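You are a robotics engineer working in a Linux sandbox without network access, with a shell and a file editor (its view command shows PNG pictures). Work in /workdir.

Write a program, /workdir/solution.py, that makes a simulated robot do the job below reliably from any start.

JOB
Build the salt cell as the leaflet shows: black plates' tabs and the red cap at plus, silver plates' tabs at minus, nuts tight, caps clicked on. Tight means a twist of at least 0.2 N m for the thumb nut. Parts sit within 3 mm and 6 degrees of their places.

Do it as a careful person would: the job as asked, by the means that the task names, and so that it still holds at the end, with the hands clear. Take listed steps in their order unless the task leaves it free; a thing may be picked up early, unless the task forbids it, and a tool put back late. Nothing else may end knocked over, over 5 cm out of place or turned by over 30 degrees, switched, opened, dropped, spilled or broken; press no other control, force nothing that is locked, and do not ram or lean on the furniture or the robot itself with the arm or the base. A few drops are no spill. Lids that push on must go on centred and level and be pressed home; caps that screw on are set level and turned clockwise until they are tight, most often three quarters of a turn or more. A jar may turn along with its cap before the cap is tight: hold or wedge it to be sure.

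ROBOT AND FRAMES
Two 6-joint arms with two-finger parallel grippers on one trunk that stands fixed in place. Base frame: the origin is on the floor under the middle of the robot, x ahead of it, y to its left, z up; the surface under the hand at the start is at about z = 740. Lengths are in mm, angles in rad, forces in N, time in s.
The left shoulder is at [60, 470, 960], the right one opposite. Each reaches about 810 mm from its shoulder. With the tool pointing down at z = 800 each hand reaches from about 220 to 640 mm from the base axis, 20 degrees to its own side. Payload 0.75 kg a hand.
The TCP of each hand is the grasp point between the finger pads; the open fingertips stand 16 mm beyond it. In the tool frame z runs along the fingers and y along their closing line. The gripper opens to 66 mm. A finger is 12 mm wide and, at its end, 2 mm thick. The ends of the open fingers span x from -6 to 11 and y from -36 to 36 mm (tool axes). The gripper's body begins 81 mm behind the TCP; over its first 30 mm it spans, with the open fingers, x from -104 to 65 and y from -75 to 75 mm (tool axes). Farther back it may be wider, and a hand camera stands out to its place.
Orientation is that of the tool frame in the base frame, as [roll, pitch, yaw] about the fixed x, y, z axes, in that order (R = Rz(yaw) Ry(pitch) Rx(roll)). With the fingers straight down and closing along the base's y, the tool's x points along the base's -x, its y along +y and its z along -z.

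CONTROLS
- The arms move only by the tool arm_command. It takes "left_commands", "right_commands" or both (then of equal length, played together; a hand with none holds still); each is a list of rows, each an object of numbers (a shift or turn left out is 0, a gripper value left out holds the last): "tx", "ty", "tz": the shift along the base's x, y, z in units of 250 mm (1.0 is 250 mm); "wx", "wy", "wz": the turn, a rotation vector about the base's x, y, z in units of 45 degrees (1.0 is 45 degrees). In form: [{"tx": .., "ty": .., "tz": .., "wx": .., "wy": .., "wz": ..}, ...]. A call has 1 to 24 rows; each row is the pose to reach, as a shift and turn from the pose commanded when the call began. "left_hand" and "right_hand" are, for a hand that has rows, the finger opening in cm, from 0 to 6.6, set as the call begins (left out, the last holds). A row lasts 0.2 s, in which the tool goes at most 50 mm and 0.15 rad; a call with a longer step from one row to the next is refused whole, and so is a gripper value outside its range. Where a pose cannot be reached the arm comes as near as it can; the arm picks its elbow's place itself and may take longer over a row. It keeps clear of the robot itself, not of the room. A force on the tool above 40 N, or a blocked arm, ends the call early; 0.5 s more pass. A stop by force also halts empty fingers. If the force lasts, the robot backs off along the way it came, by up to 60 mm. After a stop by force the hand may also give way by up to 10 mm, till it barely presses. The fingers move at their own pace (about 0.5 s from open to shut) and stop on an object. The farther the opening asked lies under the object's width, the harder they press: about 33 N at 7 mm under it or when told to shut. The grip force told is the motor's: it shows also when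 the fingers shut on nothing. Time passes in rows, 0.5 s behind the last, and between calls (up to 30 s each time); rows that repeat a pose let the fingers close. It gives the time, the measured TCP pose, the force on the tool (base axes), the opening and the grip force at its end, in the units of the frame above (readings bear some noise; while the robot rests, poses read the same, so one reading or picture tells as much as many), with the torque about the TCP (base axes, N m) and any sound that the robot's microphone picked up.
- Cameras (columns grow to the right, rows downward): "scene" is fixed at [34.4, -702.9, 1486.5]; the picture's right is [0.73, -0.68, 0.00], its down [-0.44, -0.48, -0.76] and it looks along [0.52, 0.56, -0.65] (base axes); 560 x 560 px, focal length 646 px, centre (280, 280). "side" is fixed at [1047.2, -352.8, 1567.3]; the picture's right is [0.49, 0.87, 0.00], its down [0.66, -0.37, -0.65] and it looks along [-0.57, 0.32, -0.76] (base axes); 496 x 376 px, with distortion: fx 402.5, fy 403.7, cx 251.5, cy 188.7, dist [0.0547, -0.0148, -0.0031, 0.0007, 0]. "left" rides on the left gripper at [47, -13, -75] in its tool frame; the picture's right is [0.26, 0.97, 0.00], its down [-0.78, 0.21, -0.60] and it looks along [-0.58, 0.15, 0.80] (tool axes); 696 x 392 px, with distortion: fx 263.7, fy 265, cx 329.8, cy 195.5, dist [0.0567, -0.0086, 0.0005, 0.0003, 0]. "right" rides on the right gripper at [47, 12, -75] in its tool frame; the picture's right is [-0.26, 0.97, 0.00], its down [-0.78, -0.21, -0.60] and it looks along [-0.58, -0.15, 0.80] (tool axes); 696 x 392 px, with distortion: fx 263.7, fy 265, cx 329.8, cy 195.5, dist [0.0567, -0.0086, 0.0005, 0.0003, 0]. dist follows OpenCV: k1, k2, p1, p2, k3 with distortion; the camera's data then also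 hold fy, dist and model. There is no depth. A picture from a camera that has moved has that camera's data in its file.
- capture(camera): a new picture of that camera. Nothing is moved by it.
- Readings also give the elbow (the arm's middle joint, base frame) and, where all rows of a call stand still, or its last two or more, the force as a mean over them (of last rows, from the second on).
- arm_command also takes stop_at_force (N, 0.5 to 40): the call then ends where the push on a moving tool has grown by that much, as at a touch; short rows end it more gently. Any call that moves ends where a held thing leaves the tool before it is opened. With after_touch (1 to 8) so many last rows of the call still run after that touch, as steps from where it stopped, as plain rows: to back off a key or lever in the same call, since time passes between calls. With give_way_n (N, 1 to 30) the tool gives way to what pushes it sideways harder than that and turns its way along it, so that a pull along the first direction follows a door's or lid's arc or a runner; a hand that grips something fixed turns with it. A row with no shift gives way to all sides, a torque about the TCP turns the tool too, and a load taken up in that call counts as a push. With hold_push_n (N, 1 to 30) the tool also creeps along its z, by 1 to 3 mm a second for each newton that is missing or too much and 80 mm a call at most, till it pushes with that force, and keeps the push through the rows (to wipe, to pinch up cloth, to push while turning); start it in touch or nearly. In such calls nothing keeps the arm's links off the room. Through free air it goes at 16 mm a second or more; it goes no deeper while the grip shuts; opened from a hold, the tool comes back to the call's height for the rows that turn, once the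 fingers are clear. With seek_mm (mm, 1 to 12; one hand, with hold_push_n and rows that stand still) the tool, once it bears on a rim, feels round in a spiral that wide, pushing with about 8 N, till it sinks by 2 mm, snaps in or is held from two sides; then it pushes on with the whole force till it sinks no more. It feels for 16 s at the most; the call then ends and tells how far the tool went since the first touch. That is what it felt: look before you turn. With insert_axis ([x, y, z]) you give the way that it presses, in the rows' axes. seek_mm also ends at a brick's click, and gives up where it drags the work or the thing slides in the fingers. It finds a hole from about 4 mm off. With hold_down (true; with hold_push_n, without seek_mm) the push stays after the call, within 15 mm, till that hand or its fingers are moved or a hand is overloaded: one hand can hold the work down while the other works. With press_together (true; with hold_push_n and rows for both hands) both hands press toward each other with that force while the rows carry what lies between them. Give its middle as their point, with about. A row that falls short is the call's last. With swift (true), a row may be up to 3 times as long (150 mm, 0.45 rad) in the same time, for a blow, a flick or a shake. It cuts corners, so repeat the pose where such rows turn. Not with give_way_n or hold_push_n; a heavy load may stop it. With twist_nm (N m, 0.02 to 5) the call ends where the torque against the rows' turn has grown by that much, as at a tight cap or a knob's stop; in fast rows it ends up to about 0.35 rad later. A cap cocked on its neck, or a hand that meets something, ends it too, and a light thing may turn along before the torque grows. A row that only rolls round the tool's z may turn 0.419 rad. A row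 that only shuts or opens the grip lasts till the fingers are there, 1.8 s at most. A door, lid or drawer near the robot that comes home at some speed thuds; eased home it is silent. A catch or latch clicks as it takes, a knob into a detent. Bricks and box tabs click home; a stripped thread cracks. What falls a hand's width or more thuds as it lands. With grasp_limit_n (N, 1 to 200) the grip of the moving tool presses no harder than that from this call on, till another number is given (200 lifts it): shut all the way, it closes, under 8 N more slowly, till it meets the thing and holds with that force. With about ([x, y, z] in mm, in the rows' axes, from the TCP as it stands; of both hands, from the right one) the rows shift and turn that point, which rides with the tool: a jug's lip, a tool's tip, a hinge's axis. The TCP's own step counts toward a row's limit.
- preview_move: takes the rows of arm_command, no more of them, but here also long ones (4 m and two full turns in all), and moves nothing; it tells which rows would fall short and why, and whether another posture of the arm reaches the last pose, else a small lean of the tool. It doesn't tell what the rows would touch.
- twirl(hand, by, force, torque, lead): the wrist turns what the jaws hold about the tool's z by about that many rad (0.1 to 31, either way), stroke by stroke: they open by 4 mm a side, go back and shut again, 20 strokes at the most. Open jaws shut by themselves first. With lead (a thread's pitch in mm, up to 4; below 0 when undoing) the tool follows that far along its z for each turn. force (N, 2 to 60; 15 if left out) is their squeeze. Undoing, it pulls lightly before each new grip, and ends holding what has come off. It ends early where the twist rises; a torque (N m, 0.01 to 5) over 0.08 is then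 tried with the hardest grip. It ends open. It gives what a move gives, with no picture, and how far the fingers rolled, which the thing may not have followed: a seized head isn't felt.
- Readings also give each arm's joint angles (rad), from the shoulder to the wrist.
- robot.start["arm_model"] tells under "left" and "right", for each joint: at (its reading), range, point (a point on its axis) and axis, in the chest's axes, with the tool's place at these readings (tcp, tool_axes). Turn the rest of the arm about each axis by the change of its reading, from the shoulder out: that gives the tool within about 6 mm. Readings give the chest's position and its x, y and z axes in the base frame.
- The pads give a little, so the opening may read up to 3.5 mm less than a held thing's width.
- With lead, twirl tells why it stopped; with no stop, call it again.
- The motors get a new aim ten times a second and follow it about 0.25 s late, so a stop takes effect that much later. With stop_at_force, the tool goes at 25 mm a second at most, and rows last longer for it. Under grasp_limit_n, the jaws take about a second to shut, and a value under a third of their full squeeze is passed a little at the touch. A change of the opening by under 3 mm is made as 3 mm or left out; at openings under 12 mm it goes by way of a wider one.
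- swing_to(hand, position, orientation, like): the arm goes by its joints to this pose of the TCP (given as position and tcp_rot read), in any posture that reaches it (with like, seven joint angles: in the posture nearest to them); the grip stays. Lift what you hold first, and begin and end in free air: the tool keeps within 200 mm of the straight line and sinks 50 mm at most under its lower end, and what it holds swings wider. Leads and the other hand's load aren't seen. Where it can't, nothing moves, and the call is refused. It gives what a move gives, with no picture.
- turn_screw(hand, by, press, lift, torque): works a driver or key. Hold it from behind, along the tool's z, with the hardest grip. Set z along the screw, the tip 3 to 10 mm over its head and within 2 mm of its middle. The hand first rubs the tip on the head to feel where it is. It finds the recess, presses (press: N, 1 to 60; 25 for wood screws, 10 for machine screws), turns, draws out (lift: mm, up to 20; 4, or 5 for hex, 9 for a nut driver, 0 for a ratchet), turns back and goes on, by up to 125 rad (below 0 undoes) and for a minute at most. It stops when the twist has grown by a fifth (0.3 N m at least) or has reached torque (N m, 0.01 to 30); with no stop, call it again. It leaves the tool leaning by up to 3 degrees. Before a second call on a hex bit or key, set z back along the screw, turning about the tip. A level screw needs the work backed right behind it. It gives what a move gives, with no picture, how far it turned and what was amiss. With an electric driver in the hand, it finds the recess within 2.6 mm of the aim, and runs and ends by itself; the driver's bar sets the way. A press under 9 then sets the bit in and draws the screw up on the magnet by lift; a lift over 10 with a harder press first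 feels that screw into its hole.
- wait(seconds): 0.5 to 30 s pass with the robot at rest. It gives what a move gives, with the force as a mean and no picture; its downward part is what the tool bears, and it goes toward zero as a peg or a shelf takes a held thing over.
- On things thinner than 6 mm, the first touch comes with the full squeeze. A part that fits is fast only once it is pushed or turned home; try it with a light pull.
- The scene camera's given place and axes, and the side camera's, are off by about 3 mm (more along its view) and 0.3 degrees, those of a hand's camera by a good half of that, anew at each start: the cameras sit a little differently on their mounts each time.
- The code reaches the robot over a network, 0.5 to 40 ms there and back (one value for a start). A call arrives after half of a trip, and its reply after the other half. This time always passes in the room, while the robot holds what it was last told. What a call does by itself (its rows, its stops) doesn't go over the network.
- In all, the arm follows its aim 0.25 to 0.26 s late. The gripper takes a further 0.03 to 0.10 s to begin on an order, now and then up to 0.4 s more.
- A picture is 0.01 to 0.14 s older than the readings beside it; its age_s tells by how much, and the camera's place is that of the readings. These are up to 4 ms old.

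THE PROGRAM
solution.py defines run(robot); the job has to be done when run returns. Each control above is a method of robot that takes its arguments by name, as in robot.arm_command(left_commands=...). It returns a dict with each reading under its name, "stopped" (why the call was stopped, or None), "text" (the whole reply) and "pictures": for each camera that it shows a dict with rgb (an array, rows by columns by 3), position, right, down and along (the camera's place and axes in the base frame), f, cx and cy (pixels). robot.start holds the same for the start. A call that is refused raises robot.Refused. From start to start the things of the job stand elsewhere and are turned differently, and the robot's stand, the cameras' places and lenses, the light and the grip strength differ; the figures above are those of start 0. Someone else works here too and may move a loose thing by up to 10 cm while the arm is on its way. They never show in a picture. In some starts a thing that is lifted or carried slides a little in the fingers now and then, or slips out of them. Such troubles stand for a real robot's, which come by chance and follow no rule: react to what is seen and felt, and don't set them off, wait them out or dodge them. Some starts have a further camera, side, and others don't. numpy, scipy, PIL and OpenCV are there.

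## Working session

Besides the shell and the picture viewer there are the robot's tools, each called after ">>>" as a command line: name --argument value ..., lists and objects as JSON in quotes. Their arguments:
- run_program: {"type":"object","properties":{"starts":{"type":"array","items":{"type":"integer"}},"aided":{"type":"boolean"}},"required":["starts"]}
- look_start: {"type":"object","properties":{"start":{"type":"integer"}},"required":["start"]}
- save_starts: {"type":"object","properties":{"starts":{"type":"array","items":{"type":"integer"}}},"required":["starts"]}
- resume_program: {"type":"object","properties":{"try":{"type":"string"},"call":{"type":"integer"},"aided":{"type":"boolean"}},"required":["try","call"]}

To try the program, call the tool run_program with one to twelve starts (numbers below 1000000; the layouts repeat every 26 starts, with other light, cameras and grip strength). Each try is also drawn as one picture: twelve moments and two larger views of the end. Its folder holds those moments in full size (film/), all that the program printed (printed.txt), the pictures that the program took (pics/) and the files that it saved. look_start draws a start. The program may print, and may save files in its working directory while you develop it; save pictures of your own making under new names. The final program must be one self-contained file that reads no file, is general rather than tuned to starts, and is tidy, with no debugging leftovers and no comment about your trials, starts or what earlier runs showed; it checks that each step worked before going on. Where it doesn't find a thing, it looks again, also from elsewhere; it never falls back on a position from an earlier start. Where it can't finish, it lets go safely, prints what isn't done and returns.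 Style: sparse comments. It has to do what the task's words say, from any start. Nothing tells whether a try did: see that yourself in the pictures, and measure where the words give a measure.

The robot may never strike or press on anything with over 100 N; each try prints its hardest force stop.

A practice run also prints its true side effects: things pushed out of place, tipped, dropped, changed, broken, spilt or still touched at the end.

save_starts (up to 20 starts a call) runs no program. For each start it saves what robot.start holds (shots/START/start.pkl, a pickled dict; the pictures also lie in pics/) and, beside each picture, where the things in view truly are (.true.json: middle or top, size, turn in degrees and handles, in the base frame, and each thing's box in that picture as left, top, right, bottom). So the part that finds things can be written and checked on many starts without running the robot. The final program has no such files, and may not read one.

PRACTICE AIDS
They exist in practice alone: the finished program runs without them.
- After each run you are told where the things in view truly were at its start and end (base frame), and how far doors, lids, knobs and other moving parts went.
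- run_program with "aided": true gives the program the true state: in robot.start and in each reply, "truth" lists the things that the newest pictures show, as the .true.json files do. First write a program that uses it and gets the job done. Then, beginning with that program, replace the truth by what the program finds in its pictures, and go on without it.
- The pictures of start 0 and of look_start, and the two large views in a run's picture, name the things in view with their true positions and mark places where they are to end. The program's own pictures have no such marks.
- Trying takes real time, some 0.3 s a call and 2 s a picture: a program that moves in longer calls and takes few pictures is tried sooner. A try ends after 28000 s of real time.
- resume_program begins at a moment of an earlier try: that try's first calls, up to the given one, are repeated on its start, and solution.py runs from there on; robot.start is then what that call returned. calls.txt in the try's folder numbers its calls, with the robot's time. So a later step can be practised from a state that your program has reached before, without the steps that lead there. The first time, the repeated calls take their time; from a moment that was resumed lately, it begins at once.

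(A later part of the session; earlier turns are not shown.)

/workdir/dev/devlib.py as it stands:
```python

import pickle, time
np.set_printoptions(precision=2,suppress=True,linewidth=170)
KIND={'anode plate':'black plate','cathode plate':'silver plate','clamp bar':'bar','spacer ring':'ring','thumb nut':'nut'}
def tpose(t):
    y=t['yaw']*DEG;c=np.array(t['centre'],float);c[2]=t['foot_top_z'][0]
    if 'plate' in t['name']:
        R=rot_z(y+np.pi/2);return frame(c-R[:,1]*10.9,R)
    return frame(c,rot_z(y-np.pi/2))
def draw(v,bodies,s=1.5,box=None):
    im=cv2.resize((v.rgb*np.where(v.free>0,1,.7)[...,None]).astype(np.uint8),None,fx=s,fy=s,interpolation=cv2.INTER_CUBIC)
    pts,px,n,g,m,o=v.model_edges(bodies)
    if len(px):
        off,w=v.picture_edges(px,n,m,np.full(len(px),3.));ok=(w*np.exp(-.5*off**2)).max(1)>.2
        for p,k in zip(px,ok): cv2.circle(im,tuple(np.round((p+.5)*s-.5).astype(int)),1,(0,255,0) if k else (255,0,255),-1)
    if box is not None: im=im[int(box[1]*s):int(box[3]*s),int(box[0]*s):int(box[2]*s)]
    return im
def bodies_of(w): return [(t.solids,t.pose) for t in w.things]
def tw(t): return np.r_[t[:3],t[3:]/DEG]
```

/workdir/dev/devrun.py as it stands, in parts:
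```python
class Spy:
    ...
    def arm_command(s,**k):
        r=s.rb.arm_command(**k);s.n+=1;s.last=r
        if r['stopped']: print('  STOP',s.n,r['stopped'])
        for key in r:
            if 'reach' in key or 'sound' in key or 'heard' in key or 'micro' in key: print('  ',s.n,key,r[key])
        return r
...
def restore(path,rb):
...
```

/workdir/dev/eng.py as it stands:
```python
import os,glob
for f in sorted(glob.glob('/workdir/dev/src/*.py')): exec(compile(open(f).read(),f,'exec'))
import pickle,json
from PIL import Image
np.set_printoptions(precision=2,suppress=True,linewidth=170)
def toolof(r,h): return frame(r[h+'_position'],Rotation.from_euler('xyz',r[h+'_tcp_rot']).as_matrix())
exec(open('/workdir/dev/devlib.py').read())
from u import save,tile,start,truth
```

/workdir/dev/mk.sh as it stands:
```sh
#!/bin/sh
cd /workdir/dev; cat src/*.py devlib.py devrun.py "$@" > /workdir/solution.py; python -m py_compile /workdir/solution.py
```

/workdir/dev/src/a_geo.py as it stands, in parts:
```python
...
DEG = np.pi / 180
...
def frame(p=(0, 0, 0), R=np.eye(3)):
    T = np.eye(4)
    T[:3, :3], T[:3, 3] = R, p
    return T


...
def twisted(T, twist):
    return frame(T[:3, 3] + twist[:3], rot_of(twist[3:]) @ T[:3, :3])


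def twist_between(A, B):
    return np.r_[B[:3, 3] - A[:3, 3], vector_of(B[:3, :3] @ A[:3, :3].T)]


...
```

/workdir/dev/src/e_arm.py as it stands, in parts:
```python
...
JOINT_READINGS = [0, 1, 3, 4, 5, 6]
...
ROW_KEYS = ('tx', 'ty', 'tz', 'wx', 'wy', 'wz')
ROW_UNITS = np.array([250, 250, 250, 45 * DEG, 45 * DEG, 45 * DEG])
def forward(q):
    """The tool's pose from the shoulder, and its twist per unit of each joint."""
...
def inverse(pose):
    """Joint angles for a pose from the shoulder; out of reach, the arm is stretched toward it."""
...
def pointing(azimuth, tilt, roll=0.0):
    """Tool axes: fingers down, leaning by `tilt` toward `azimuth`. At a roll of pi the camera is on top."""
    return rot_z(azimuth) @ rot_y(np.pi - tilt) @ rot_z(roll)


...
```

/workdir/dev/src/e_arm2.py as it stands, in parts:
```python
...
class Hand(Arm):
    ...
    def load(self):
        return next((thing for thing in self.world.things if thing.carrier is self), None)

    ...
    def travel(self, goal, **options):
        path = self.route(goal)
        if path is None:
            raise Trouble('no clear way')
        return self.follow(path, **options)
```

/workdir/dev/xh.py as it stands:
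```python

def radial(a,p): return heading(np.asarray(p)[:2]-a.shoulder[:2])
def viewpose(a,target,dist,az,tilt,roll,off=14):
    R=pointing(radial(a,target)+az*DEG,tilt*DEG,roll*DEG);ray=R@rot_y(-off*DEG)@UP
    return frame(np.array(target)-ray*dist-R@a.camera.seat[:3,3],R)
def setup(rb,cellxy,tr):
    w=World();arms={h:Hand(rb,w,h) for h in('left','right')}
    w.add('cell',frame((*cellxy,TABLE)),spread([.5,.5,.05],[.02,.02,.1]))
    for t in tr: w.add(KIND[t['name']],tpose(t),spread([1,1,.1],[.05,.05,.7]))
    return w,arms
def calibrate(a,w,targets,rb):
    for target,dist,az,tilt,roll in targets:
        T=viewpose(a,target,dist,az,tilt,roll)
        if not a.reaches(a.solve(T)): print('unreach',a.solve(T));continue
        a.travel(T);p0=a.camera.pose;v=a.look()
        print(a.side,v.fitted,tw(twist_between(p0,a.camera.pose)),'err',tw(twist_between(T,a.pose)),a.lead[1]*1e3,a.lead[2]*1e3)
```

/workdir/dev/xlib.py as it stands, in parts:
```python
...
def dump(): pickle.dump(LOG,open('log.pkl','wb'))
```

```bash
cd /workdir/dev; cat > t13.py <<'E'
from eng import *
np.set_printoptions(precision=1,suppress=True,linewidth=200,formatter={'float':lambda x:'%5.1f'%x})
L=pickle.load(open('/workdir/runs/008_start0/log.pkl','rb'))
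for S in (L[:36],):
  q0=S[0][0];print(q0*100)
  for qm,way,aim,r,true,F in S:
    print('aim',(aim-S[0][2])*1e3,' read',(r-q0)*1e3,' aim-read',(aim-r)*1e3,'F',np.array(F))
E
python t13.py
```

```text
[ 77.0  81.2 118.0 -42.6  62.6 -257.4]
aim [  0.0   0.0   0.0   0.0   0.0   0.0]  read [  0.5   0.3   9.1  -4.8  -5.5   2.5]  aim-read [  2.2  -5.2  -8.0   7.8   7.3  -6.7] F [  4.3   3.6   4.5]
aim [  2.6   0.6   2.3   0.9   2.7  -1.9]  read [  3.5   3.3  10.1   0.2  -4.5  -0.5]  aim-read [  1.9  -7.6  -6.7   3.8   9.0  -5.6] F [ -2.3  -4.9   3.9]
aim [  3.9   2.1   2.9   1.7   4.9  -4.0]  read [  5.5   3.3  12.1   0.2  -4.5  -0.5]  aim-read [  1.1  -6.0  -8.1   4.6  11.2  -7.7] F [  5.3   4.4   4.4]
aim [ -3.7 -48.1   3.7   4.1  -6.3   5.7]  read [ -5.5   3.3  12.1  16.2  -7.5  -7.5]  aim-read [  4.5 -56.3  -7.3  -9.1   3.0   9.0] F [  9.7   9.8  -6.9]
aim [ -5.4 -50.8   6.6   5.5  -8.3   7.0]  read [ -6.5   0.3  12.1  19.2 -16.5 -11.5]  aim-read [  3.8 -56.0  -4.5 -10.7  10.1  14.3] F [ 16.9  18.2  -6.0]
aim [ -7.4 -52.1   8.1   8.2  -9.4   9.1]  read [ -6.5   0.3  12.1  19.2 -18.5 -11.5]  aim-read [  1.8 -57.3  -3.0  -7.9  11.0  16.4] F [ 16.7  17.1  -7.1]
aim [ -0.7  -2.5  -6.6  -3.7   1.1   0.0]  read [ -3.5  -1.7  14.1   0.2 -14.5  -0.5]  aim-read [  5.5  -5.7 -19.6  -0.9  17.5  -3.7] F [  0.4  -1.4   2.9]
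aim [  0.8  -1.5  -7.3  -5.7   2.4  -2.1]  read [  0.5   0.3  14.1  -2.8 -12.5  -0.5]  aim-read [  3.1  -6.7 -20.3   0.2  16.7  -5.9] F [ -8.3  -9.1   3.1]
aim [  1.8   1.3  -8.7  -6.4   4.5  -5.0]  read [  0.5   3.3  12.1  -2.8 -11.5  -0.5]  aim-read [  4.0  -6.9 -19.7  -0.6  17.8  -8.7] F [-13.2 -13.5   3.1]
aim [ -6.5   3.0 -11.1  -8.2  -6.8  -7.4]  read [ -1.5   8.3   3.1   4.2  -7.5 -18.5]  aim-read [ -2.2 -10.2 -13.1  -9.3   2.6   6.9] F [-17.6 -17.5   2.5]
aim [ -8.0   5.3 -13.4 -11.0  -7.5  -9.7]  read [ -3.5  10.3   2.1  -8.8  -9.5  -9.5]  aim-read [ -1.8  -9.9 -14.4   0.8   3.8  -4.5] F [-12.6 -11.9   3.9]
aim [-10.8   8.2 -13.9 -13.7 -10.5 -12.6]  read [ -6.5  14.3   2.1  -8.8 -14.5 -11.5]  aim-read [ -1.6 -11.0 -14.9  -1.8   5.8  -5.3] F [-12.8 -10.4   4.5]
aim [ -2.9  11.0   0.3  -2.4 -12.1  -1.4]  read [ -5.5  14.3   3.1  -2.8 -16.5  -7.5]  aim-read [  5.3  -8.2  -1.8   3.4   6.2   1.9] F [  4.8   4.1   5.9]
aim [ -2.3  13.4   2.3  -1.8 -14.4  -0.9]  read [ -3.5  15.3   9.1  -4.8 -21.5   0.5]  aim-read [  3.9  -6.8  -5.7   6.0   9.0  -5.6] F [  4.8   4.2   5.1]
aim [  0.1  15.1   5.2  -1.2 -17.0  -0.2]  read [ -3.5  19.3  10.1  14.2 -23.5 -16.5]  aim-read [  6.3  -9.1  -3.9 -12.3   8.4  12.1] F [ -3.5  -4.5   4.8]
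aim [ -8.0 -34.8   6.0 -11.8  -5.6   1.7]  read [ -5.5  21.3   9.1  -1.8  -5.5 -11.5]  aim-read [  0.2 -61.0  -2.1  -6.9   1.7   9.0] F [ -0.6  -1.4  -7.9]
aim [-10.5 -36.7   7.2 -13.3  -3.0   3.7]  read [ -8.5  19.3   9.1  -1.8  -4.5 -13.5]  aim-read [  0.7 -60.9  -0.9  -8.5   3.3  13.0] F [  7.0   7.4  -7.4]
aim [-13.4 -38.0   9.1 -15.3  -0.4   4.6]  read [ -8.5  14.3  10.1 -11.8  -4.5   0.5]  aim-read [ -2.2 -57.2   0.0  -0.5   5.9  -0.1] F [ 19.2  19.6  -6.9]
aim [ -7.5  12.2  -4.6  -3.8 -11.0   6.9]  read [ -5.5  15.3  10.1 -11.8 -18.5  14.5]  aim-read [  0.7  -8.0 -13.7  11.1   9.4 -11.8] F [ -6.2  -7.2   3.8]
aim [ -4.7  13.0  -7.3  -3.1 -12.5   8.4]  read [ -5.5  17.3  10.1  -6.8 -18.5   9.5]  aim-read [  3.6  -9.2 -16.3   6.7   7.9  -5.3] F [-11.5 -11.9   4.9]
aim [ -2.9  15.9  -9.7  -1.8 -13.6  11.1]  read [ -3.5  17.3  10.1  -6.8 -18.5   9.5]  aim-read [  3.3  -6.3 -18.8   8.0   6.7  -2.6] F [-11.9 -12.4   4.1]
aim [-11.0 -35.5 -11.9   1.0  -1.4   0.3]  read [ -6.5   7.3  10.1   7.2 -11.5  -4.5]  aim-read [ -1.8 -47.7 -21.0  -3.1  11.9   0.6] F [  8.0   9.4  -8.8]
aim [-13.7 -36.6 -12.8   3.2   0.8  -0.6]  read [-10.5   3.3   9.1  11.2 -11.5 -11.5]  aim-read [ -0.5 -44.8 -20.8  -4.9  14.2   6.7] F [  4.5   5.0  -8.0]
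aim [-15.2 -39.4 -14.7   5.2   1.8  -2.4]  read [-10.5   3.3   9.1   2.2  -7.5  -0.5]  aim-read [ -2.0 -47.6 -22.7   6.0  11.1  -6.1] F [ -0.8  -1.3  -7.2]
aim [ -6.8 -41.4  -0.4  -5.2  -9.8   7.0]  read [ -8.5   3.3   7.1   4.2 -12.5  -0.5]  aim-read [  4.4 -49.6  -6.4  -6.4   4.5   3.3] F [ 12.5  13.0  -5.8]
aim [ -4.9 -43.3   2.5  -5.9 -11.6   9.3]  read [ -8.5   1.3   7.1   5.2 -12.5  -0.5]  aim-read [  6.3 -49.5  -3.5  -8.0   2.8   5.6] F [  8.1   7.9  -6.8]
aim [ -3.9 -44.8   3.2  -8.2 -12.3  10.8]  read [ -6.5   1.3   7.1   5.2 -12.5  -0.5]  aim-read [  5.3 -51.0  -2.9 -10.4   2.1   7.1] F [  6.9   6.5  -6.9]
aim [-10.0 -45.4   5.8 -10.3 -14.0   1.5]  read [ -6.5   0.3   7.1   2.2 -12.5 -11.5]  aim-read [ -0.8 -50.6  -0.2  -9.4   0.3   8.8] F [  1.7   1.3  -5.3]
aim [-12.2 -46.7   8.1 -11.9 -15.8  -1.0]  read [ -8.5   0.3   9.1  -4.8 -16.5  -9.5]  aim-read [ -1.0 -51.9   0.1  -4.1   2.6   4.3] F [ 18.2  18.2  -5.4]
aim [-12.9 -48.6   9.1 -14.5 -17.5  -3.9]  read [ -8.5   0.3  10.1  -4.8 -16.5  -9.5]  aim-read [ -1.7 -53.8   0.1  -6.6   0.8   1.4] F [ 15.4  15.3  -5.1]
aim [ -5.4   2.9  -4.5  -2.5  -6.6   5.8]  read [ -1.5   8.3   3.1   0.2  -4.5   2.5]  aim-read [ -1.2 -10.3  -6.6   0.4  -0.3  -0.9] F [-14.9 -14.3   2.8]
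aim [ -2.4   5.4  -6.3  -0.9  -3.9   6.5]  read [  0.5  10.3   3.1  -2.8  -4.5   7.5]  aim-read [ -0.2  -9.8  -8.3   4.9   2.4  -5.2] F [-11.5 -12.5   4.6]
aim [ -0.2   7.9  -8.7   0.4  -1.4   7.6]  read [  1.5  14.3   2.1   2.2  -4.5   0.5]  aim-read [  1.1 -11.3  -9.8   1.2   4.9   2.9] F [-16.1 -14.2   3.1]
aim [ -7.9 -43.6  -9.6 -11.3 -13.4  10.5]  read [ -3.5  12.3  -3.9  -1.8  -7.5  -0.5]  aim-read [ -1.7 -60.8  -4.6  -6.4  -4.1   6.8] F [ -0.6   1.3  -8.2]
aim [-10.5 -45.2 -12.6 -14.2 -15.2  12.9]  read [ -6.5   7.3  -3.9  -8.8 -18.5   2.5]  aim-read [ -1.3 -57.4  -7.6  -2.4   5.1   6.2] F [  9.2  10.6  -7.6]
aim [-13.3 -46.9 -15.2 -16.5 -16.5  15.3]  read [-10.5   7.3  -4.9  -4.8 -18.5   2.5]  aim-read [ -0.1 -59.1  -9.3  -8.6   3.9   8.6] F [ -0.3   0.7  -9.2]
```

```bash
cd /workdir/dev; cat > x3.py <<'E'
def run(robot):
    rb=Spy(robot);w,arms=restore('/workdir/runs/007_start0/cal.pkl',rb);a=arms['right'];a.lead[:]=0
    LOG=[]
    X=[550,-100,860];tilt=36
    T=frame(X,pointing(radial(a,X)-18*DEG,tilt*DEG,np.pi));a.travel(T,free=False)
    def step(tag,d,n=1):
        r=rb.arm_command(right_commands=[dict(zip(ROW_KEYS,(np.array(d,float)/ROW_UNITS).tolist()))]*n)
        LOG.append((tag,np.array(d,float),{k:v for k,v in r.items() if k.startswith('right') or k=='t'}))
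    for i in range(6): step('zero',[0]*6)
    for ax,s in((1,.5),(2,.5),(5,.002)):
        for sg,n in((1,14),(-1,22)):
            for i in range(n): step('ax%d'%ax,np.eye(6)[ax]*s*sg)
    for i in range(6):
        step('out',[10,10,10,0,0,0]);step('back',[-10,-10,-10,0,0,0])
    pickle.dump((a.aim,LOG),open('log.pkl','wb'))
E
./mk.sh xh.py x3.py
```

```text
(no output)
```

>>> resume_program --try "007_start0" --call 20

```text
start 0: the program ran to its end; ended at 168 s after 129 calls; force stops 0; side effects: none; picture: runs/009_start0/film.png
truly, at the start (base frame, mm): anode plate middle [658.0, 278.0, 755.0], turned 163.0 degrees; spacer ring middle [442.0, 304.0, 744.0], turned -94.0 degrees; spacer ring middle [468.0, -301.0, 744.0], turned 27.0 degrees; cathode plate middle [588.0, -279.0, 755.0], turned -172.0 degrees; spacer ring middle [323.0, -66.0, 744.0], turned 165.0 degrees; spacer ring middle [652.0, -59.0, 744.0], turned 40.0 degrees; anode plate middle [634.0, 201.0, 755.0], turned 163.0 degrees; spacer ring middle [562.0, 433.0, 744.0], turned 125.0 degrees; spacer ring middle [362.0, -323.0, 744.0], turned 5.0 degrees; cathode plate middle [599.0, -358.0, 755.0], turned -172.0 degrees; spacer ring middle [463.0, 146.0, 744.0], turned -97.0 degrees; spacer ring middle [359.0, -393.0, 744.0], turned 49.0 degrees; anode plate middle [611.0, 125.0, 755.0], turned 163.0 degrees; clamp bar middle [600.0, -439.0, 758.0], turned 8.0 degrees; thumb nut middle [425.0, -116.0, 747.0], turned -53.0 degrees; thumb nut middle [445.0, -197.0, 747.0], turned 143.0 degrees
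truly, at the end (base frame, mm): anode plate middle [658.0, 278.0, 755.0], turned 163.0 degrees; spacer ring middle [442.0, 304.0, 744.0], turned -94.0 degrees; spacer ring middle [468.0, -301.0, 744.0], turned 27.0 degrees; cathode plate middle [588.0, -279.0, 755.0], turned -172.0 degrees; spacer ring middle [323.0, -66.0, 744.0], turned 165.0 degrees; spacer ring middle [652.0, -59.0, 744.0], turned 40.0 degrees; anode plate middle [634.0, 201.0, 755.0], turned 163.0 degrees; spacer ring middle [562.0, 433.0, 744.0], turned 125.0 degrees; spacer ring middle [362.0, -323.0, 744.0], turned 5.0 degrees; cathode plate middle [599.0, -358.0, 755.0], turned -172.0 degrees; spacer ring middle [463.0, 146.0, 744.0], turned -97.0 degrees; spacer ring middle [359.0, -393.0, 744.0], turned 49.0 degrees; anode plate middle [611.0, 125.0, 755.0], turned 163.0 degrees; clamp bar middle [600.0, -439.0, 758.0], turned 8.0 degrees; thumb nut middle [425.0, -116.0, 747.0], turned -53.0 degrees; thumb nut middle [445.0, -197.0, 747.0], turned 143.0 degrees
```

```bash
cd /workdir/dev; cat > t13.py <<'E'
from eng import *
np.set_printoptions(precision=1,suppress=True,linewidth=200,formatter={'float':lambda x:'%5.1f'%x})
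aim,L=pickle.load(open('/workdir/runs/009_start0/log.pkl','rb'))
T=forward(aim)[0];T0=T.copy();c=np.zeros(6)
print(aim)
for tag,d,r in L:
    T=twisted(T,d);qa=inverse(T);q=np.array(r['right_joint angles'])[JOINT_READINGS]
    P=frame(np.array(r['right_position'])-[60.1,-470.1,960],Rotation.from_euler('xyz',r['right_tcp_rot']).as_matrix())
    J=forward(q)[1];tau=J.T@np.r_[np.array(r['right_contact_force'])/1000,r['right_ft_torque']]
    print('%-4s'%tag,twist_between(T0,P)*[1,1,1,1e3,1e3,1e3],'a-r',(qa-q)*1e3,'tau/kp',-tau/[43,265,227,10.4,37.1,10.4]*1e3)
E
python t13.py | cut -c1-170 | sed -n '1,44p;80,130p'
```

```text
[  0.7   0.7   1.3  -0.5   0.6  -2.5]
zero [ -2.4  -4.7 -10.6  -8.0  21.8  -6.2] a-r [  4.8  -8.6 -10.9 -10.6   1.8   5.5] tau/kp [ 42.4  -1.0 -20.5 -28.1 -87.1 -12.2]
zero [ -2.2  -4.5 -10.5  -8.0  21.8  -6.2] a-r [  4.8  -8.6 -10.9 -10.6   1.8   5.5] tau/kp [ 33.2   0.0 -19.3 -29.1 -83.6 -10.3]
zero [ -1.8  -4.3 -10.5  -8.0  21.8  -5.2] a-r [  4.8 -10.6 -10.9 -10.6   1.8   5.5] tau/kp [ 23.4  -2.2 -20.1 -39.4 -82.0 -10.4]
zero [ -1.7  -4.1 -10.4  -7.8  19.6  -4.7] a-r [  4.8 -10.6  -9.9 -10.6   1.8   5.5] tau/kp [ 29.5  -0.6 -16.6 -23.7 -71.3  -8.2]
zero [ -1.6  -4.0 -10.3  -7.8  19.6  -4.7] a-r [  4.8 -10.6  -9.9 -10.6   1.8   5.5] tau/kp [ 25.7   0.2 -15.5 -25.0 -67.3 -10.1]
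zero [ -1.6  -3.9 -10.3  -7.8  19.6  -4.7] a-r [  4.8 -10.6  -9.9 -10.6   1.8   5.5] tau/kp [ 23.3   1.1 -13.6 -20.9 -61.7  -9.3]
ax1  [ -1.8  -3.7 -10.8  -7.8  19.6  -4.7] a-r [  5.5 -11.5  -9.9 -10.5   2.9   5.8] tau/kp [ 41.7  -2.4 -24.6 -33.7 -96.1  -9.0]
ax1  [ -2.6  -2.5 -11.5 -10.1  18.5  -1.5] a-r [  2.3 -11.4 -12.0  -8.5   4.1   6.1] tau/kp [ 30.0  -1.3 -20.2 -26.9 -80.5  -4.5]
ax1  [ -2.7  -2.0 -11.8 -11.0  20.2   0.5] a-r [  3.0 -12.3 -12.1  -6.4   5.3   6.4] tau/kp [ 48.9  -4.9 -25.5 -31.2 -95.3  -6.7]
ax1  [ -3.0  -1.0 -11.3  -8.6  19.2   1.7] a-r [  2.7 -11.2 -12.1  -6.4   6.4   6.7] tau/kp [ 47.7  -1.6 -22.9 -22.0 -87.6  -3.8]
ax1  [ -2.9  -0.8 -11.1  -8.6  19.2   1.7] a-r [  3.5 -10.1 -14.2  -6.3   7.6   7.0] tau/kp [ 46.1  -4.2 -25.3 -29.1 -92.6  -4.4]
ax1  [ -2.8  -0.7 -11.0  -7.7  17.4   0.7] a-r [  4.2  -9.0 -15.3  -6.2   8.8   7.3] tau/kp [ 44.0  -2.8 -21.6 -22.3 -80.2  -4.7]
ax1  [ -2.7  -0.5 -10.9  -7.7  17.4   0.7] a-r [  4.9  -7.9 -17.4  -6.2   9.9   5.6] tau/kp [ 37.5  -1.7 -18.2 -19.4 -68.8  -3.5]
ax1  [ -2.7   0.5 -11.1  -9.2  16.7   1.5] a-r [  3.7 -10.8 -15.5  -6.1   9.1   5.9] tau/kp [ 37.6  -2.1 -23.4 -22.6 -86.2   1.0]
ax1  [ -2.6   0.6 -11.0  -7.7  17.4   2.7] a-r [  4.4  -9.6 -16.6  -6.1  10.3   6.2] tau/kp [ 43.4  -1.7 -22.9 -21.6 -86.2  -0.9]
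ax1  [ -2.1   2.1 -11.2  -9.2  16.7   1.5] a-r [  3.1 -11.5 -11.7  -6.0   8.4   6.5] tau/kp [ 50.9  -5.1 -26.8 -24.6 -96.6   2.5]
ax1  [ -2.2   2.6 -11.1  -6.8  15.7  -0.3] a-r [  3.8 -10.4 -13.8  -5.9   9.6   3.8] tau/kp [ 17.0   3.3  -8.0 -11.4 -38.0  -4.9]
ax1  [ -2.4   3.0 -11.4  -6.8  15.7  -0.3] a-r [  2.6 -11.3 -15.9  -4.9  10.8   2.1] tau/kp [ 14.0   1.6  -9.7 -17.6 -40.0  -4.3]
ax1  [ -2.8   3.4 -11.5  -7.3  16.6   1.7] a-r [  3.3 -10.2 -16.0  -4.8  10.0   2.3] tau/kp [ 51.3  -2.5 -24.3 -20.7 -91.8  -1.2]
ax1  [ -2.7   3.5 -11.4  -7.3  16.6   1.7] a-r [  4.0  -9.0 -18.1  -4.7  11.2   2.6] tau/kp [ 37.0  -1.5 -21.2 -23.0 -80.0   0.8]
ax1  [ -3.0   4.0 -11.3  -7.3  16.6   1.7] a-r [  2.3 -10.2 -16.0  -4.8  10.0   2.3] tau/kp [ 19.0  -1.2 -13.5 -18.1 -48.0  -0.4]
ax1  [ -2.9   4.0 -11.2  -7.3  16.6   1.7] a-r [  1.6 -11.3 -11.9  -4.9   8.8   2.1] tau/kp [ 21.4   1.0 -11.7 -10.1 -45.5   1.5]
ax1  [ -2.8   4.1 -11.2  -7.3  16.6   1.7] a-r [  0.8 -12.4  -9.8  -4.9   7.6   1.8] tau/kp [  7.0  -0.1 -14.0 -24.0 -55.0   0.7]
ax1  [ -2.7   4.0 -11.2  -7.3  16.6   1.7] a-r [  0.1 -13.5  -7.7  -5.0   6.4   1.5] tau/kp [  4.7   6.2   0.0   7.2 -14.9   0.1]
ax1  [ -2.5   3.7 -11.3  -7.3  16.6   1.7] a-r [  0.4 -14.6  -5.6  -5.1   5.3   3.2] tau/kp [-10.7   5.5   0.2  -0.6  -8.4   1.7]
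ax1  [ -2.5   3.6 -11.3  -7.3  16.6   1.7] a-r [ -0.3 -15.8  -3.5  -6.1   4.1   2.9] tau/kp [  6.7   2.0  -3.3   2.5 -17.6   3.1]
ax1  [ -2.5   3.5 -11.4  -7.3  16.6   1.7] a-r [ -1.1 -18.9  -1.4  -6.2   2.9   2.6] tau/kp [-14.7   3.1  -2.5  -8.0 -14.4   4.6]
ax1  [ -2.1   3.5 -11.4  -6.3  14.8   1.7] a-r [ -1.8 -20.0   0.7  -6.2   3.8   2.3] tau/kp [-23.7  10.4  15.6  16.3  39.3  -4.6]
ax1  [ -2.4   2.5 -12.6  -8.9  18.0   0.1] a-r [ -0.5 -21.1  -1.2  -6.3   3.6   2.0] tau/kp [-28.0   9.3  17.3  17.5  48.7  -1.3]
ax1  [ -2.5   2.3 -12.9  -8.6  19.2   0.7] a-r [ -1.3 -22.2   0.9  -6.4   2.4   1.7] tau/kp [-20.0  10.4  17.7  24.1  47.1  -1.5]
ax1  [ -2.6   2.2 -13.1  -8.6  19.2   0.7] a-r [ -2.0 -23.3   1.9  -6.4   1.3   1.4] tau/kp [-17.7   7.6  14.6  15.0  40.5  -6.5]
ax1  [ -1.6   1.0 -13.3 -10.1  18.5  -0.5] a-r [ -0.7 -24.4   4.0  -6.5   0.1   3.1] tau/kp [-24.1   7.9  15.9  21.0  45.1   0.1]
ax1  [ -1.8   0.8 -13.7 -10.1  18.5  -0.5] a-r [ -1.5 -25.5   4.1  -6.5   0.9   2.8] tau/kp [-24.1   8.0  16.6  27.5  47.1   5.3]
ax1  [ -2.1  -0.0 -15.2 -11.0  20.3  -0.5] a-r [ -0.2 -26.6   1.1  -6.6   3.8   2.5] tau/kp [-23.2   9.3  18.2  16.3  51.2  -6.5]
ax1  [ -2.5  -1.1 -16.0 -11.9  22.0  -0.5] a-r [  0.1 -27.7   1.2  -6.6   2.6   2.2] tau/kp [-23.5   7.0  17.7  21.7  53.9  -2.9]
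ax1  [ -2.6  -1.3 -16.2 -12.4  22.9  -0.5] a-r [ -0.7 -28.8   3.2  -6.6   1.5   1.9] tau/kp [-25.2   5.4  14.5  12.9  45.8  -2.9]
ax1  [ -2.2  -1.8 -16.5 -13.8  22.2   0.4] a-r [ -1.4 -29.9   3.3  -6.7   0.3   4.5] tau/kp [-25.4   2.3  12.9  17.3  47.0   5.4]
ax1  [ -2.1  -2.6 -16.7 -13.8  22.2   0.4] a-r [ -0.1 -31.0   5.3  -6.7  -0.8   6.2] tau/kp [-32.7   6.0  16.5  17.8  52.6   0.7]
ax1  [ -2.2  -2.7 -17.2 -13.8  22.2   0.4] a-r [ -0.9 -30.1   6.3  -6.8  -1.0   5.9] tau/kp [-13.6   5.4  17.0  24.9  52.1  -3.4]
ax1  [ -1.6  -3.1 -17.0 -12.4  22.9   1.5] a-r [  0.4 -31.1   6.4  -6.8   1.9   5.5] tau/kp [-33.1   5.4  16.4  10.3  52.2  -3.2]
ax1  [ -2.1  -4.2 -19.0 -13.3  24.7   1.5] a-r [ -0.4 -32.2   3.4  -6.8   2.8   5.2] tau/kp [-22.4   9.0  20.7  24.9  61.4  -4.6]
ax1  [ -2.6  -4.8 -19.7 -15.7  25.7   0.4] a-r [  0.9 -33.3   3.4  -6.8   2.6   4.8] tau/kp [-25.0   7.6  21.4  23.9  66.7  -2.9]
ax2  [ -3.1  -5.0 -20.4 -17.6  25.8   1.2] a-r [  0.9 -34.1  -1.0  -6.1   3.7   3.9] tau/kp [-14.5   0.9  14.1  15.4  49.1  -2.4]
ax5  [ -2.1  -5.8 -18.4 -11.0  20.3  -0.5] a-r [  1.5 -22.4  -1.9  -4.4   2.1   2.0] tau/kp [-13.3   5.8  12.9  16.2  36.0  -2.1]
ax5  [ -2.2  -5.9 -18.6 -11.0  20.3  -0.5] a-r [  1.0 -22.7  -1.4  -2.6   0.8  -1.4] tau/kp [-21.1   8.6  14.8  14.1  39.6  -3.6]
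ax5  [ -2.3  -5.9 -18.6 -11.9  22.0  -0.5] a-r [  0.6 -23.0  -0.8  -0.8  -0.4  -4.8] tau/kp [ -6.3   1.9  -0.5  -0.9  -7.7   2.1]
ax5  [ -1.5  -5.6 -18.3 -11.4  15.5   4.8] a-r [  0.2 -23.3  -2.2   6.1   3.4  -8.2] tau/kp [  4.5   7.1  10.1  17.4  20.5  -7.0]
ax5  [ -1.5  -5.7 -18.3 -11.4  15.5   4.8] a-r [ -0.2 -23.6  -1.6   7.9   2.2 -11.7] tau/kp [  1.5   4.0   2.7   3.2  -1.7  -4.0]
ax5  [ -1.5  -5.7 -18.4 -12.8  14.8   3.6] a-r [ -0.7 -23.9  -1.1   9.8   1.0 -15.1] tau/kp [ -8.3   2.5   0.0  -8.4  -4.5  -3.9]
ax5  [ -1.8  -4.4 -18.5 -10.7  15.9  12.4] a-r [ -1.1 -24.2  -0.5   4.6   4.8  -8.6] tau/kp [-17.4   7.1  11.6  22.7  28.7   6.5]
ax5  [ -1.9  -4.5 -18.6 -10.7  15.9  12.4] a-r [ -1.5 -24.5   0.1   6.5   3.6 -12.1] tau/kp [-18.0   3.8   8.4  11.1  22.0   0.8]
ax5  [ -3.7  -3.9 -19.7 -13.6  24.5  22.5] a-r [ -2.0 -25.8   0.6 -10.6  -0.5   9.4] tau/kp [ 19.2  -4.7 -13.8  -6.9 -42.1   7.2]
ax5  [ -3.7  -3.9 -19.6 -13.5  24.6  21.5] a-r [ -2.4 -26.1   1.2  -8.7  -1.7   5.9] tau/kp [ 12.1  -3.6 -11.9 -11.4 -36.2   3.0]
ax5  [ -3.5  -4.1 -19.6 -13.5  24.6  21.5] a-r [ -2.8 -26.4   1.7  -6.8  -2.9   2.4] tau/kp [-11.3   3.0   1.9  -4.9   1.2  -2.6]
ax5  [ -3.5  -4.2 -19.6 -13.5  24.6  21.5] a-r [ -3.3 -26.7   2.3  -4.9  -4.0  -1.1] tau/kp [ -8.3   2.5   1.3  -6.9  -1.2  -4.7]
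ax5  [ -3.4  -4.2 -19.7 -13.5  24.6  21.5] a-r [ -3.7 -27.0   2.8  -2.9  -5.2  -4.6] tau/kp [ -9.2   1.1  -0.1 -11.1  -2.9  -4.2]
ax5  [ -2.9  -4.3 -19.6 -14.8  21.6  26.8] a-r [ -2.2 -27.3   3.4  -1.0  -4.4  -1.2] tau/kp [ -9.0   4.1   7.7   4.7  18.1  -5.3]
ax5  [ -2.9  -4.4 -19.6 -14.9  21.6  27.8] a-r [ -1.7 -27.0   2.8  -2.9  -2.2   2.4] tau/kp [ -5.3   2.7   3.2  -3.6   5.8  -7.5]
ax5  [ -3.1  -4.3 -19.9 -13.6  24.5  26.5] a-r [ -1.3 -26.7   2.3  -8.9  -1.0   7.9] tau/kp [ -7.7   2.8   4.5   9.3   9.3   2.4]
ax5  [ -2.6  -5.2 -20.0 -13.1  23.6  24.5] a-r [  1.2 -26.4   1.7 -10.8   0.1  11.4] tau/kp [-25.8   6.3  14.1  15.7  40.3   1.9]
ax5  [ -2.7  -5.3 -20.2 -13.6  24.5  24.5] a-r [  1.6 -26.1   0.2 -12.7   1.3  14.9] tau/kp [-16.8   6.2  13.4  23.2  37.4   3.8]
ax5  [ -2.2  -5.8 -19.7 -14.2  20.8  13.8] a-r [  0.0 -25.8  -0.4   3.4   1.5  -6.6] tau/kp [ 10.6   1.8   0.0  -0.5   1.2  -5.8]
ax5  [ -2.2  -5.9 -19.7 -16.4  19.6  14.0] a-r [  0.5 -25.5  -0.9   1.5   2.6  -3.1] tau/kp [  6.2   2.1   1.2   0.6   2.4  -4.2]
ax5  [ -2.5  -5.6 -19.9 -12.1  21.9  13.5] a-r [  0.9 -25.2  -1.5  -4.4   3.8   0.4] tau/kp [  0.4   1.1   2.3  14.4   7.7   5.9]
ax5  [ -2.6  -5.6 -20.0 -13.0  23.7  13.5] a-r [  1.3 -24.9  -2.1  -6.2   5.0   3.9] tau/kp [ -4.1  -2.1  -0.5   1.1   2.1   3.0]
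ax5  [ -2.6  -5.7 -20.0 -13.0  23.7  11.5] a-r [  1.8 -24.6  -2.6  -8.1   6.2   7.3] tau/kp [ -9.8   0.3   0.5   4.3   2.4   7.9]
ax5  [ -2.6  -5.7 -20.0 -13.0  23.7  11.5] a-r [  2.2 -24.3  -3.2  -9.9   7.4  10.8] tau/kp [ -6.6  -0.3   1.2   3.1   5.9   4.0]
ax5  [ -2.6  -5.8 -20.1 -13.0  23.7  11.5] a-r [  2.6 -24.0  -3.8 -11.8   8.6  14.2] tau/kp [-10.9   1.1   1.6   1.9   5.5   3.3]
ax5  [ -1.5  -6.7 -19.5 -14.7  18.3   2.6] a-r [  3.0 -23.7  -4.4   2.4   5.8  -1.4] tau/kp [ 16.4  -1.9  -4.3  -7.4 -10.7  -6.3]
ax5  [ -1.5  -6.7 -19.5 -14.7  18.3   2.6] a-r [  1.5 -23.4  -4.9   0.6   7.1   2.0] tau/kp [  5.8  -0.8  -2.4 -13.6  -2.6  -8.6]
ax5  [ -1.8  -6.5 -19.6 -12.4  19.5   0.4] a-r [  1.9 -23.1  -5.5  -5.2   8.3   5.4] tau/kp [ 17.8  -3.4 -10.3  -5.6 -30.6   4.1]
ax5  [ -1.8  -6.4 -19.5 -12.4  19.5   0.4] a-r [  2.3 -22.7  -6.1  -7.0   9.5   8.8] tau/kp [  6.3  -2.7 -10.8 -13.2 -32.1   5.5]
ax5  [ -1.8  -6.4 -19.5 -12.4  19.5   0.4] a-r [  2.8 -22.4  -6.7  -8.7  10.7  12.2] tau/kp [  3.1   0.6   2.8   8.1  10.5  -0.5]
ax5  [ -1.9  -6.4 -19.6 -12.5  19.5   2.4] a-r [  3.2 -22.1  -7.3 -10.5  12.0  15.5] tau/kp [ -2.4   2.2   4.2   4.2  13.7  -2.6]
ax5  [ -2.2  -6.4 -19.7  -8.7  21.4  -6.7] a-r [  3.6 -21.8  -7.9  -8.3  10.2   4.9] tau/kp [ -3.7   0.1  -3.5 -16.9 -11.1  -5.5]
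ax5  [ -2.2  -6.3 -19.6  -8.7  21.4  -6.7] a-r [  4.0 -21.5  -8.5 -10.0  11.4   8.2] tau/kp [ 19.9  -6.0 -14.1 -25.4 -41.1  -4.4]
ax5  [ -2.1  -6.2 -19.6  -8.7  21.4  -6.7] a-r [  4.5 -21.1  -8.1 -11.7  12.7  11.5] tau/kp [ 31.2  -3.3 -11.3  -8.4 -36.4  -0.8]
ax5  [ -2.1  -6.2 -19.5  -8.7  21.4  -6.7] a-r [  4.9 -20.8  -8.7 -13.4  13.9  14.8] tau/kp [ 23.0  -1.7 -10.1 -11.3 -34.1  -2.7]
ax5  [ -2.6  -5.6 -19.0  -9.0  16.8 -17.5] a-r [  0.3 -20.5  -9.4   1.9  10.2  -5.9] tau/kp [ 24.5  -2.8 -13.0 -25.6 -41.9  -9.4]
out  [  7.3   2.6  -3.9  -6.7  12.3 -17.5] a-r [  2.1  -5.5 -21.7   5.6  13.6  -8.6] tau/kp [ 30.1  -3.2 -24.1 -26.1 -90.9   2.8]
back [ -2.6  -6.1 -26.6 -21.4  28.4 -17.5] a-r [  0.3 -38.5   3.6  -3.1   1.2   1.1] tau/kp [-19.9   1.8  20.7  27.2  73.6  -4.4]
out  [  6.8   2.5  -5.9  -8.2  11.6 -16.7] a-r [  2.1  -7.5 -25.7   5.6  16.6  -8.6] tau/kp [ 29.8  -5.6 -26.8 -32.4 -97.4   3.8]
back [ -1.6  -5.3 -25.4 -17.6  24.8 -20.4] a-r [  0.3 -38.5   6.6  -0.1   3.2  -4.9] tau/kp [-16.6   3.4  19.8  22.0  67.4  -6.6]
out  [  7.7   3.0  -5.7  -6.7  12.3 -17.5] a-r [  2.1 -10.5 -18.7   5.6  13.6  -8.6] tau/kp [ 40.4  -4.0 -25.9 -26.3 -98.5   0.8]
back [ -1.2  -5.0 -26.5 -16.9  25.1 -21.8] a-r [  0.3 -41.5   8.6  -0.1   3.2  -5.9] tau/kp [-30.0   2.3  19.7  13.6  71.0  -8.7]
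out  [  6.9   3.4  -6.9  -8.2  11.6 -20.7] a-r [  0.1 -10.5 -19.7  10.6  14.6 -15.6] tau/kp [ 41.8  -3.3 -25.0 -22.4 -95.9   2.1]
back [ -1.5  -3.6 -24.2 -13.1  21.4 -21.6] a-r [ -1.7 -38.5   6.6   5.9   6.2 -12.9] tau/kp [-27.3   8.9  28.4  27.7  95.4 -15.1]
out  [  5.8   2.7  -7.1  -8.2  11.6 -20.7] a-r [ -0.9  -7.5 -30.7  13.6  20.6 -20.6] tau/kp [ 40.3  -4.2 -25.2 -24.3 -94.4   1.5]
back [ -2.7  -4.5 -25.7 -12.7  20.5 -23.6] a-r [ -2.7 -36.5  -0.4  12.9  10.2 -23.9] tau/kp [-16.0   5.7  24.8  28.9  83.3 -12.7]
out  [  4.4   2.9  -8.2  -8.2  11.6 -18.7] a-r [ -0.9  -5.5 -35.7  17.6  23.6 -26.6] tau/kp [ 43.5  -5.9 -27.1 -26.3 -98.6   2.7]
back [ -3.5  -4.2 -26.0 -14.6  20.7 -20.8] a-r [ -2.7 -36.5  -3.4  10.9  11.2 -21.9] tau/kp [-30.2   6.2  25.7  23.3  87.5 -11.3]
```

```bash
cd /workdir/dev; cat > x3.py <<'E'
def run(robot):
    rb=Spy(robot);w,arms=restore('/workdir/runs/007_start0/cal.pkl',rb);a=arms['right'];a.lead[:]=0
    LOG=[]
    X=[550,-100,860];tilt=36
    T=frame(X,pointing(radial(a,X)-18*DEG,tilt*DEG,np.pi));a.travel(T,free=False)
    def rec(tag,d,r): LOG.append((tag,np.array(d,float),{k:v for k,v in r.items() if k.startswith('right') or k=='t'}))
    def step(tag,d,n=1):
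        r=rb.arm_command(right_commands=[dict(zip(ROW_KEYS,(np.array(d,float)/ROW_UNITS).tolist()))]*n);rec(tag,d,r)
    def wait(s):
        t=time.time();r=rb.wait(seconds=s);rec('wait',[0]*6,r);print(s,round(time.time()-t,1),end='; ')
    for s in (2,4,8,16,30,30): wait(s)
    for i in range(4):
        step('out',[10,10,10,0,0,0]);wait(30);step('back',[-10,-10,-10,0,0,0]);wait(30)
    for i in range(8): step('y',[0,.4,0,0,0,0]);wait(20)
    pickle.dump((a.aim,LOG),open('log.pkl','wb'))
E
./mk.sh xh.py x3.py
```

```text
(no output)
```

>>> resume_program --try "007_start0" --call 20

```text
start 0: the program ran to its end; ended at 587 s after 41 calls; force stops 0; side effects: none; picture: runs/010_start0/film.png
truly, at the start (base frame, mm): anode plate middle [658.0, 278.0, 755.0], turned 163.0 degrees; spacer ring middle [442.0, 304.0, 744.0], turned -94.0 degrees; spacer ring middle [468.0, -301.0, 744.0], turned 27.0 degrees; cathode plate middle [588.0, -279.0, 755.0], turned -172.0 degrees; spacer ring middle [323.0, -66.0, 744.0], turned 165.0 degrees; spacer ring middle [652.0, -59.0, 744.0], turned 40.0 degrees; anode plate middle [634.0, 201.0, 755.0], turned 163.0 degrees; spacer ring middle [562.0, 433.0, 744.0], turned 125.0 degrees; spacer ring middle [362.0, -323.0, 744.0], turned 5.0 degrees; cathode plate middle [599.0, -358.0, 755.0], turned -172.0 degrees; spacer ring middle [463.0, 146.0, 744.0], turned -97.0 degrees; spacer ring middle [359.0, -393.0, 744.0], turned 49.0 degrees; anode plate middle [611.0, 125.0, 755.0], turned 163.0 degrees; clamp bar middle [600.0, -439.0, 758.0], turned 8.0 degrees; thumb nut middle [425.0, -116.0, 747.0], turned -53.0 degrees; thumb nut middle [445.0, -197.0, 747.0], turned 143.0 degrees
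truly, at the end (base frame, mm): anode plate middle [658.0, 278.0, 755.0], turned 163.0 degrees; spacer ring middle [442.0, 304.0, 744.0], turned -94.0 degrees; spacer ring middle [468.0, -301.0, 744.0], turned 27.0 degrees; cathode plate middle [588.0, -279.0, 755.0], turned -172.0 degrees; spacer ring middle [323.0, -66.0, 744.0], turned 165.0 degrees; spacer ring middle [652.0, -59.0, 744.0], turned 40.0 degrees; anode plate middle [634.0, 201.0, 755.0], turned 163.0 degrees; spacer ring middle [562.0, 433.0, 744.0], turned 125.0 degrees; spacer ring middle [362.0, -323.0, 744.0], turned 5.0 degrees; cathode plate middle [599.0, -358.0, 755.0], turned -172.0 degrees; spacer ring middle [463.0, 146.0, 744.0], turned -97.0 degrees; spacer ring middle [359.0, -393.0, 744.0], turned 49.0 degrees; anode plate middle [611.0, 125.0, 755.0], turned 163.0 degrees; clamp bar middle [600.0, -439.0, 758.0], turned 8.0 degrees; thumb nut middle [425.0, -116.0, 747.0], turned -53.0 degrees; thumb nut middle [445.0, -197.0, 747.0], turned 143.0 degrees
2 1.5; 4 2.4; 8 4.9; 16 9.8; 30 18.3; 30 19.4; 30 19.4; 30 20.2; 30 17.6; 30 20.7; 30 17.4; 30 17.8; 30 17.0; 30 17.7; 20 12.6; 20 11.7; 20 11.3; 20 11.1; 20 11.2; 20 10.5; 20 10.1; 20 11.2;
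```

```bash
cd /workdir/dev; cat ../runs/010_start0/printed.txt; sed -i 's/009_/010_/; s/,.tau\/kp.*$/)/' t13.py; python t13.py | cut -c1-170
```

```text
2 1.5; 4 2.4; 8 4.9; 16 9.8; 30 18.3; 30 19.4; 30 19.4; 30 20.2; 30 17.6; 30 20.7; 30 17.4; 30 17.8; 30 17.0; 30 17.7; 20 12.6; 20 11.7; 20 11.3; 20 11.1; 20 11.2; 20 10.5; 20 10.1; 20 11.2; [  0.7   0.7   1.3  -0.5   0.6  -2.5]
wait [ -1.8  -3.4 -10.1  -7.8  19.6  -6.7] a-r [  2.8 -12.6  -5.9  -6.6  -0.2   2.5]
wait [ -1.3  -2.7  -9.8  -6.7  19.1  -4.1] a-r [  2.8 -13.6  -2.9  -6.6  -2.2   2.5]
wait [ -1.3  -2.1 -10.6  -7.6  17.5  -5.3] a-r [  2.8 -15.6  -0.9  -6.6  -2.2   2.5]
wait [ -1.6  -2.2 -12.2 -10.9  20.3  -5.5] a-r [  0.8 -19.6   1.1  -6.6  -2.2   2.5]
wait [ -1.8  -2.1 -14.7 -13.8  22.2  -4.6] a-r [  0.8 -22.6   1.1  -5.6  -2.2   2.5]
wait [ -2.1  -2.4 -15.5 -14.7  24.0  -2.6] a-r [  0.8 -24.6   1.1  -5.6  -2.2   2.5]
out  [  7.5   6.7   0.2 -10.6  16.0  -4.6] a-r [  2.5  -7.6 -13.9  -0.8   1.2  -1.1]
wait [  8.0   8.6  -1.8 -10.0  18.5  -3.5] a-r [ -0.5 -16.6  -1.9  -3.8  -2.8  -1.1]
back [ -3.9  -1.5 -25.2 -23.3  35.3  -3.3] a-r [ -2.2 -41.6   2.1  -5.6  -2.2   0.5]
wait [ -5.3  -3.4 -22.4 -23.4  31.8  -2.5] a-r [ -0.2 -29.6 -10.9  -1.6   1.8  -3.5]
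out  [  6.0   6.7  -1.3 -11.1  16.8  -0.6] a-r [  1.5  -6.6 -21.9  -0.8   9.2  -3.1]
wait [  8.3   7.3  -3.0 -10.0  18.5  -3.5] a-r [  2.5 -14.6  -7.9  -3.8   2.2  -0.1]
back [ -1.9  -1.8 -23.8 -20.5  33.3  -2.2] a-r [  0.8 -43.6   9.1 -10.6  -2.2   7.5]
wait [ -2.7  -4.4 -22.3 -22.0  32.6  -3.3] a-r [  4.8 -33.6  -3.9  -8.6  -0.2   7.5]
out  [  8.1   4.8  -0.8  -9.9  16.3  -2.1] a-r [  4.5  -6.6 -18.9  -2.8   8.2  -0.1]
wait [  8.8   6.7  -2.6 -10.9  20.3  -3.5] a-r [  4.5 -16.6  -6.9  -5.8   2.2   1.9]
back [ -2.4  -3.1 -24.6 -20.4  33.4  -5.2] a-r [  2.8 -40.6   1.1  -5.6   1.8  -1.5]
wait [ -4.6  -4.6 -23.0 -22.0  32.6  -3.3] a-r [  0.8 -29.6 -12.9   0.4   4.8  -4.5]
out  [  6.6   5.2  -2.4 -10.6  16.0  -2.6] a-r [  2.5  -4.6 -27.9   4.2  13.2  -7.1]
wait [  7.1   7.1  -4.3 -11.5  17.7  -4.6] a-r [  1.5 -14.6 -14.9   1.2   8.2  -7.1]
back [ -2.1  -1.0 -23.6 -17.9  30.2  -4.6] a-r [ -0.2 -43.6   9.1  -3.6  -0.2  -4.5]
wait [ -4.3  -3.4 -23.2 -21.0  30.8  -2.4] a-r [ -0.2 -33.6  -9.9   0.4   4.8  -6.5]
y    [ -4.3  -3.6 -23.1 -22.0  32.6  -2.3] a-r [  0.4 -32.7 -11.5   0.5   4.7  -6.2]
wait [ -3.5  -1.7 -19.8 -18.0  26.8  -3.8] a-r [  0.4 -30.7  -2.5   0.5   0.7  -6.2]
y    [ -3.5  -1.7 -19.8 -18.0  26.8  -3.8] a-r [  1.0 -29.9  -4.2   0.5   1.6  -6.0]
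wait [ -3.3  -1.0 -18.8 -16.4  25.4  -3.2] a-r [ -1.0 -29.9  -2.2   0.5   1.6  -6.0]
y    [ -3.3  -1.0 -18.8 -16.4  25.4  -3.2] a-r [ -0.4 -29.0  -3.8   0.6   2.6  -5.7]
wait [ -3.4  -0.9 -18.5 -17.1  25.0  -2.8] a-r [ -0.4 -27.0  -3.8   0.6   2.6  -3.7]
y    [ -3.4  -0.9 -18.5 -17.1  25.0  -2.8] a-r [  0.2 -26.1  -5.5   0.6   3.5  -3.5]
wait [ -3.4  -0.8 -18.4 -17.1  25.0  -2.8] a-r [  0.2 -26.1  -5.5   0.6   3.5  -3.5]
y    [ -3.3  -0.8 -18.3 -17.1  25.0  -2.8] a-r [  0.7 -25.2  -7.1   0.6   4.4  -3.3]
wait [ -2.8  -0.4 -17.6 -16.2  23.2  -3.8] a-r [  0.7 -25.2  -6.1  -1.4   2.4  -3.3]
y    [ -2.8  -0.5 -17.6 -16.2  23.2  -3.8] a-r [  1.3 -24.3  -5.8  -1.3   3.4  -3.0]
wait [ -2.5   0.4 -16.7 -14.5  21.8  -3.2] a-r [  1.3 -26.3  -1.8  -1.3   2.4  -2.0]
y    [ -2.5   0.4 -16.7 -14.5  21.8  -3.2] a-r [  1.9 -25.4  -3.5  -1.3   3.3  -1.8]
wait [ -2.1   1.4 -16.0 -14.3  23.1  -2.6] a-r [ -0.1 -27.4   1.5  -3.3  -0.7  -1.8]
y    [ -2.1   1.4 -16.0 -14.3  23.1  -2.6] a-r [  0.5 -26.5  -0.1  -3.2   0.2  -1.5]
wait [ -2.3   1.5 -16.6 -15.0  22.7  -3.2] a-r [  0.5 -26.5  -0.1  -3.2   0.2  -1.5]
```

```bash
cd /workdir/dev; cat > x3.py <<'E'
def run(robot):
    rb=Spy(robot);w,arms=restore('/workdir/runs/007_start0/cal.pkl',rb);a=arms['right'];a.lead[:]=0
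    LOG=[]
    X=[550,-140,880];tilt=36
    T=frame(X,pointing(radial(a,X)-18*DEG,tilt*DEG,np.pi));a.travel(T,free=False)
    def rec(tag,d,r): LOG.append((tag,np.array(d,float),{k:v for k,v in r.items() if k.startswith('right') or k=='t'}))
    def rows(tag,ds):
        r=rb.arm_command(right_commands=[dict(zip(ROW_KEYS,(np.array(d,float)/ROW_UNITS).tolist())) for d in ds]);rec(tag,ds[-1],r);return r
    d=twist_between(forward(a.aim)[0],forward(a.aim+np.array([.02,.05,-.05,.03,.03,.03]))[0]);print(d)
    for i in range(20): r=rows('one',[d,0*d])
    print(r['text'])
    for i in range(20): rows('rep',[d,0*d,0*d,0*d])
    for i in range(20): rows('out',[d]);rows('back',[-d])
    pickle.dump((a.aim,LOG),open('log.pkl','wb'))
E
./mk.sh xh.py x3.py
```

```text
(no output)
```

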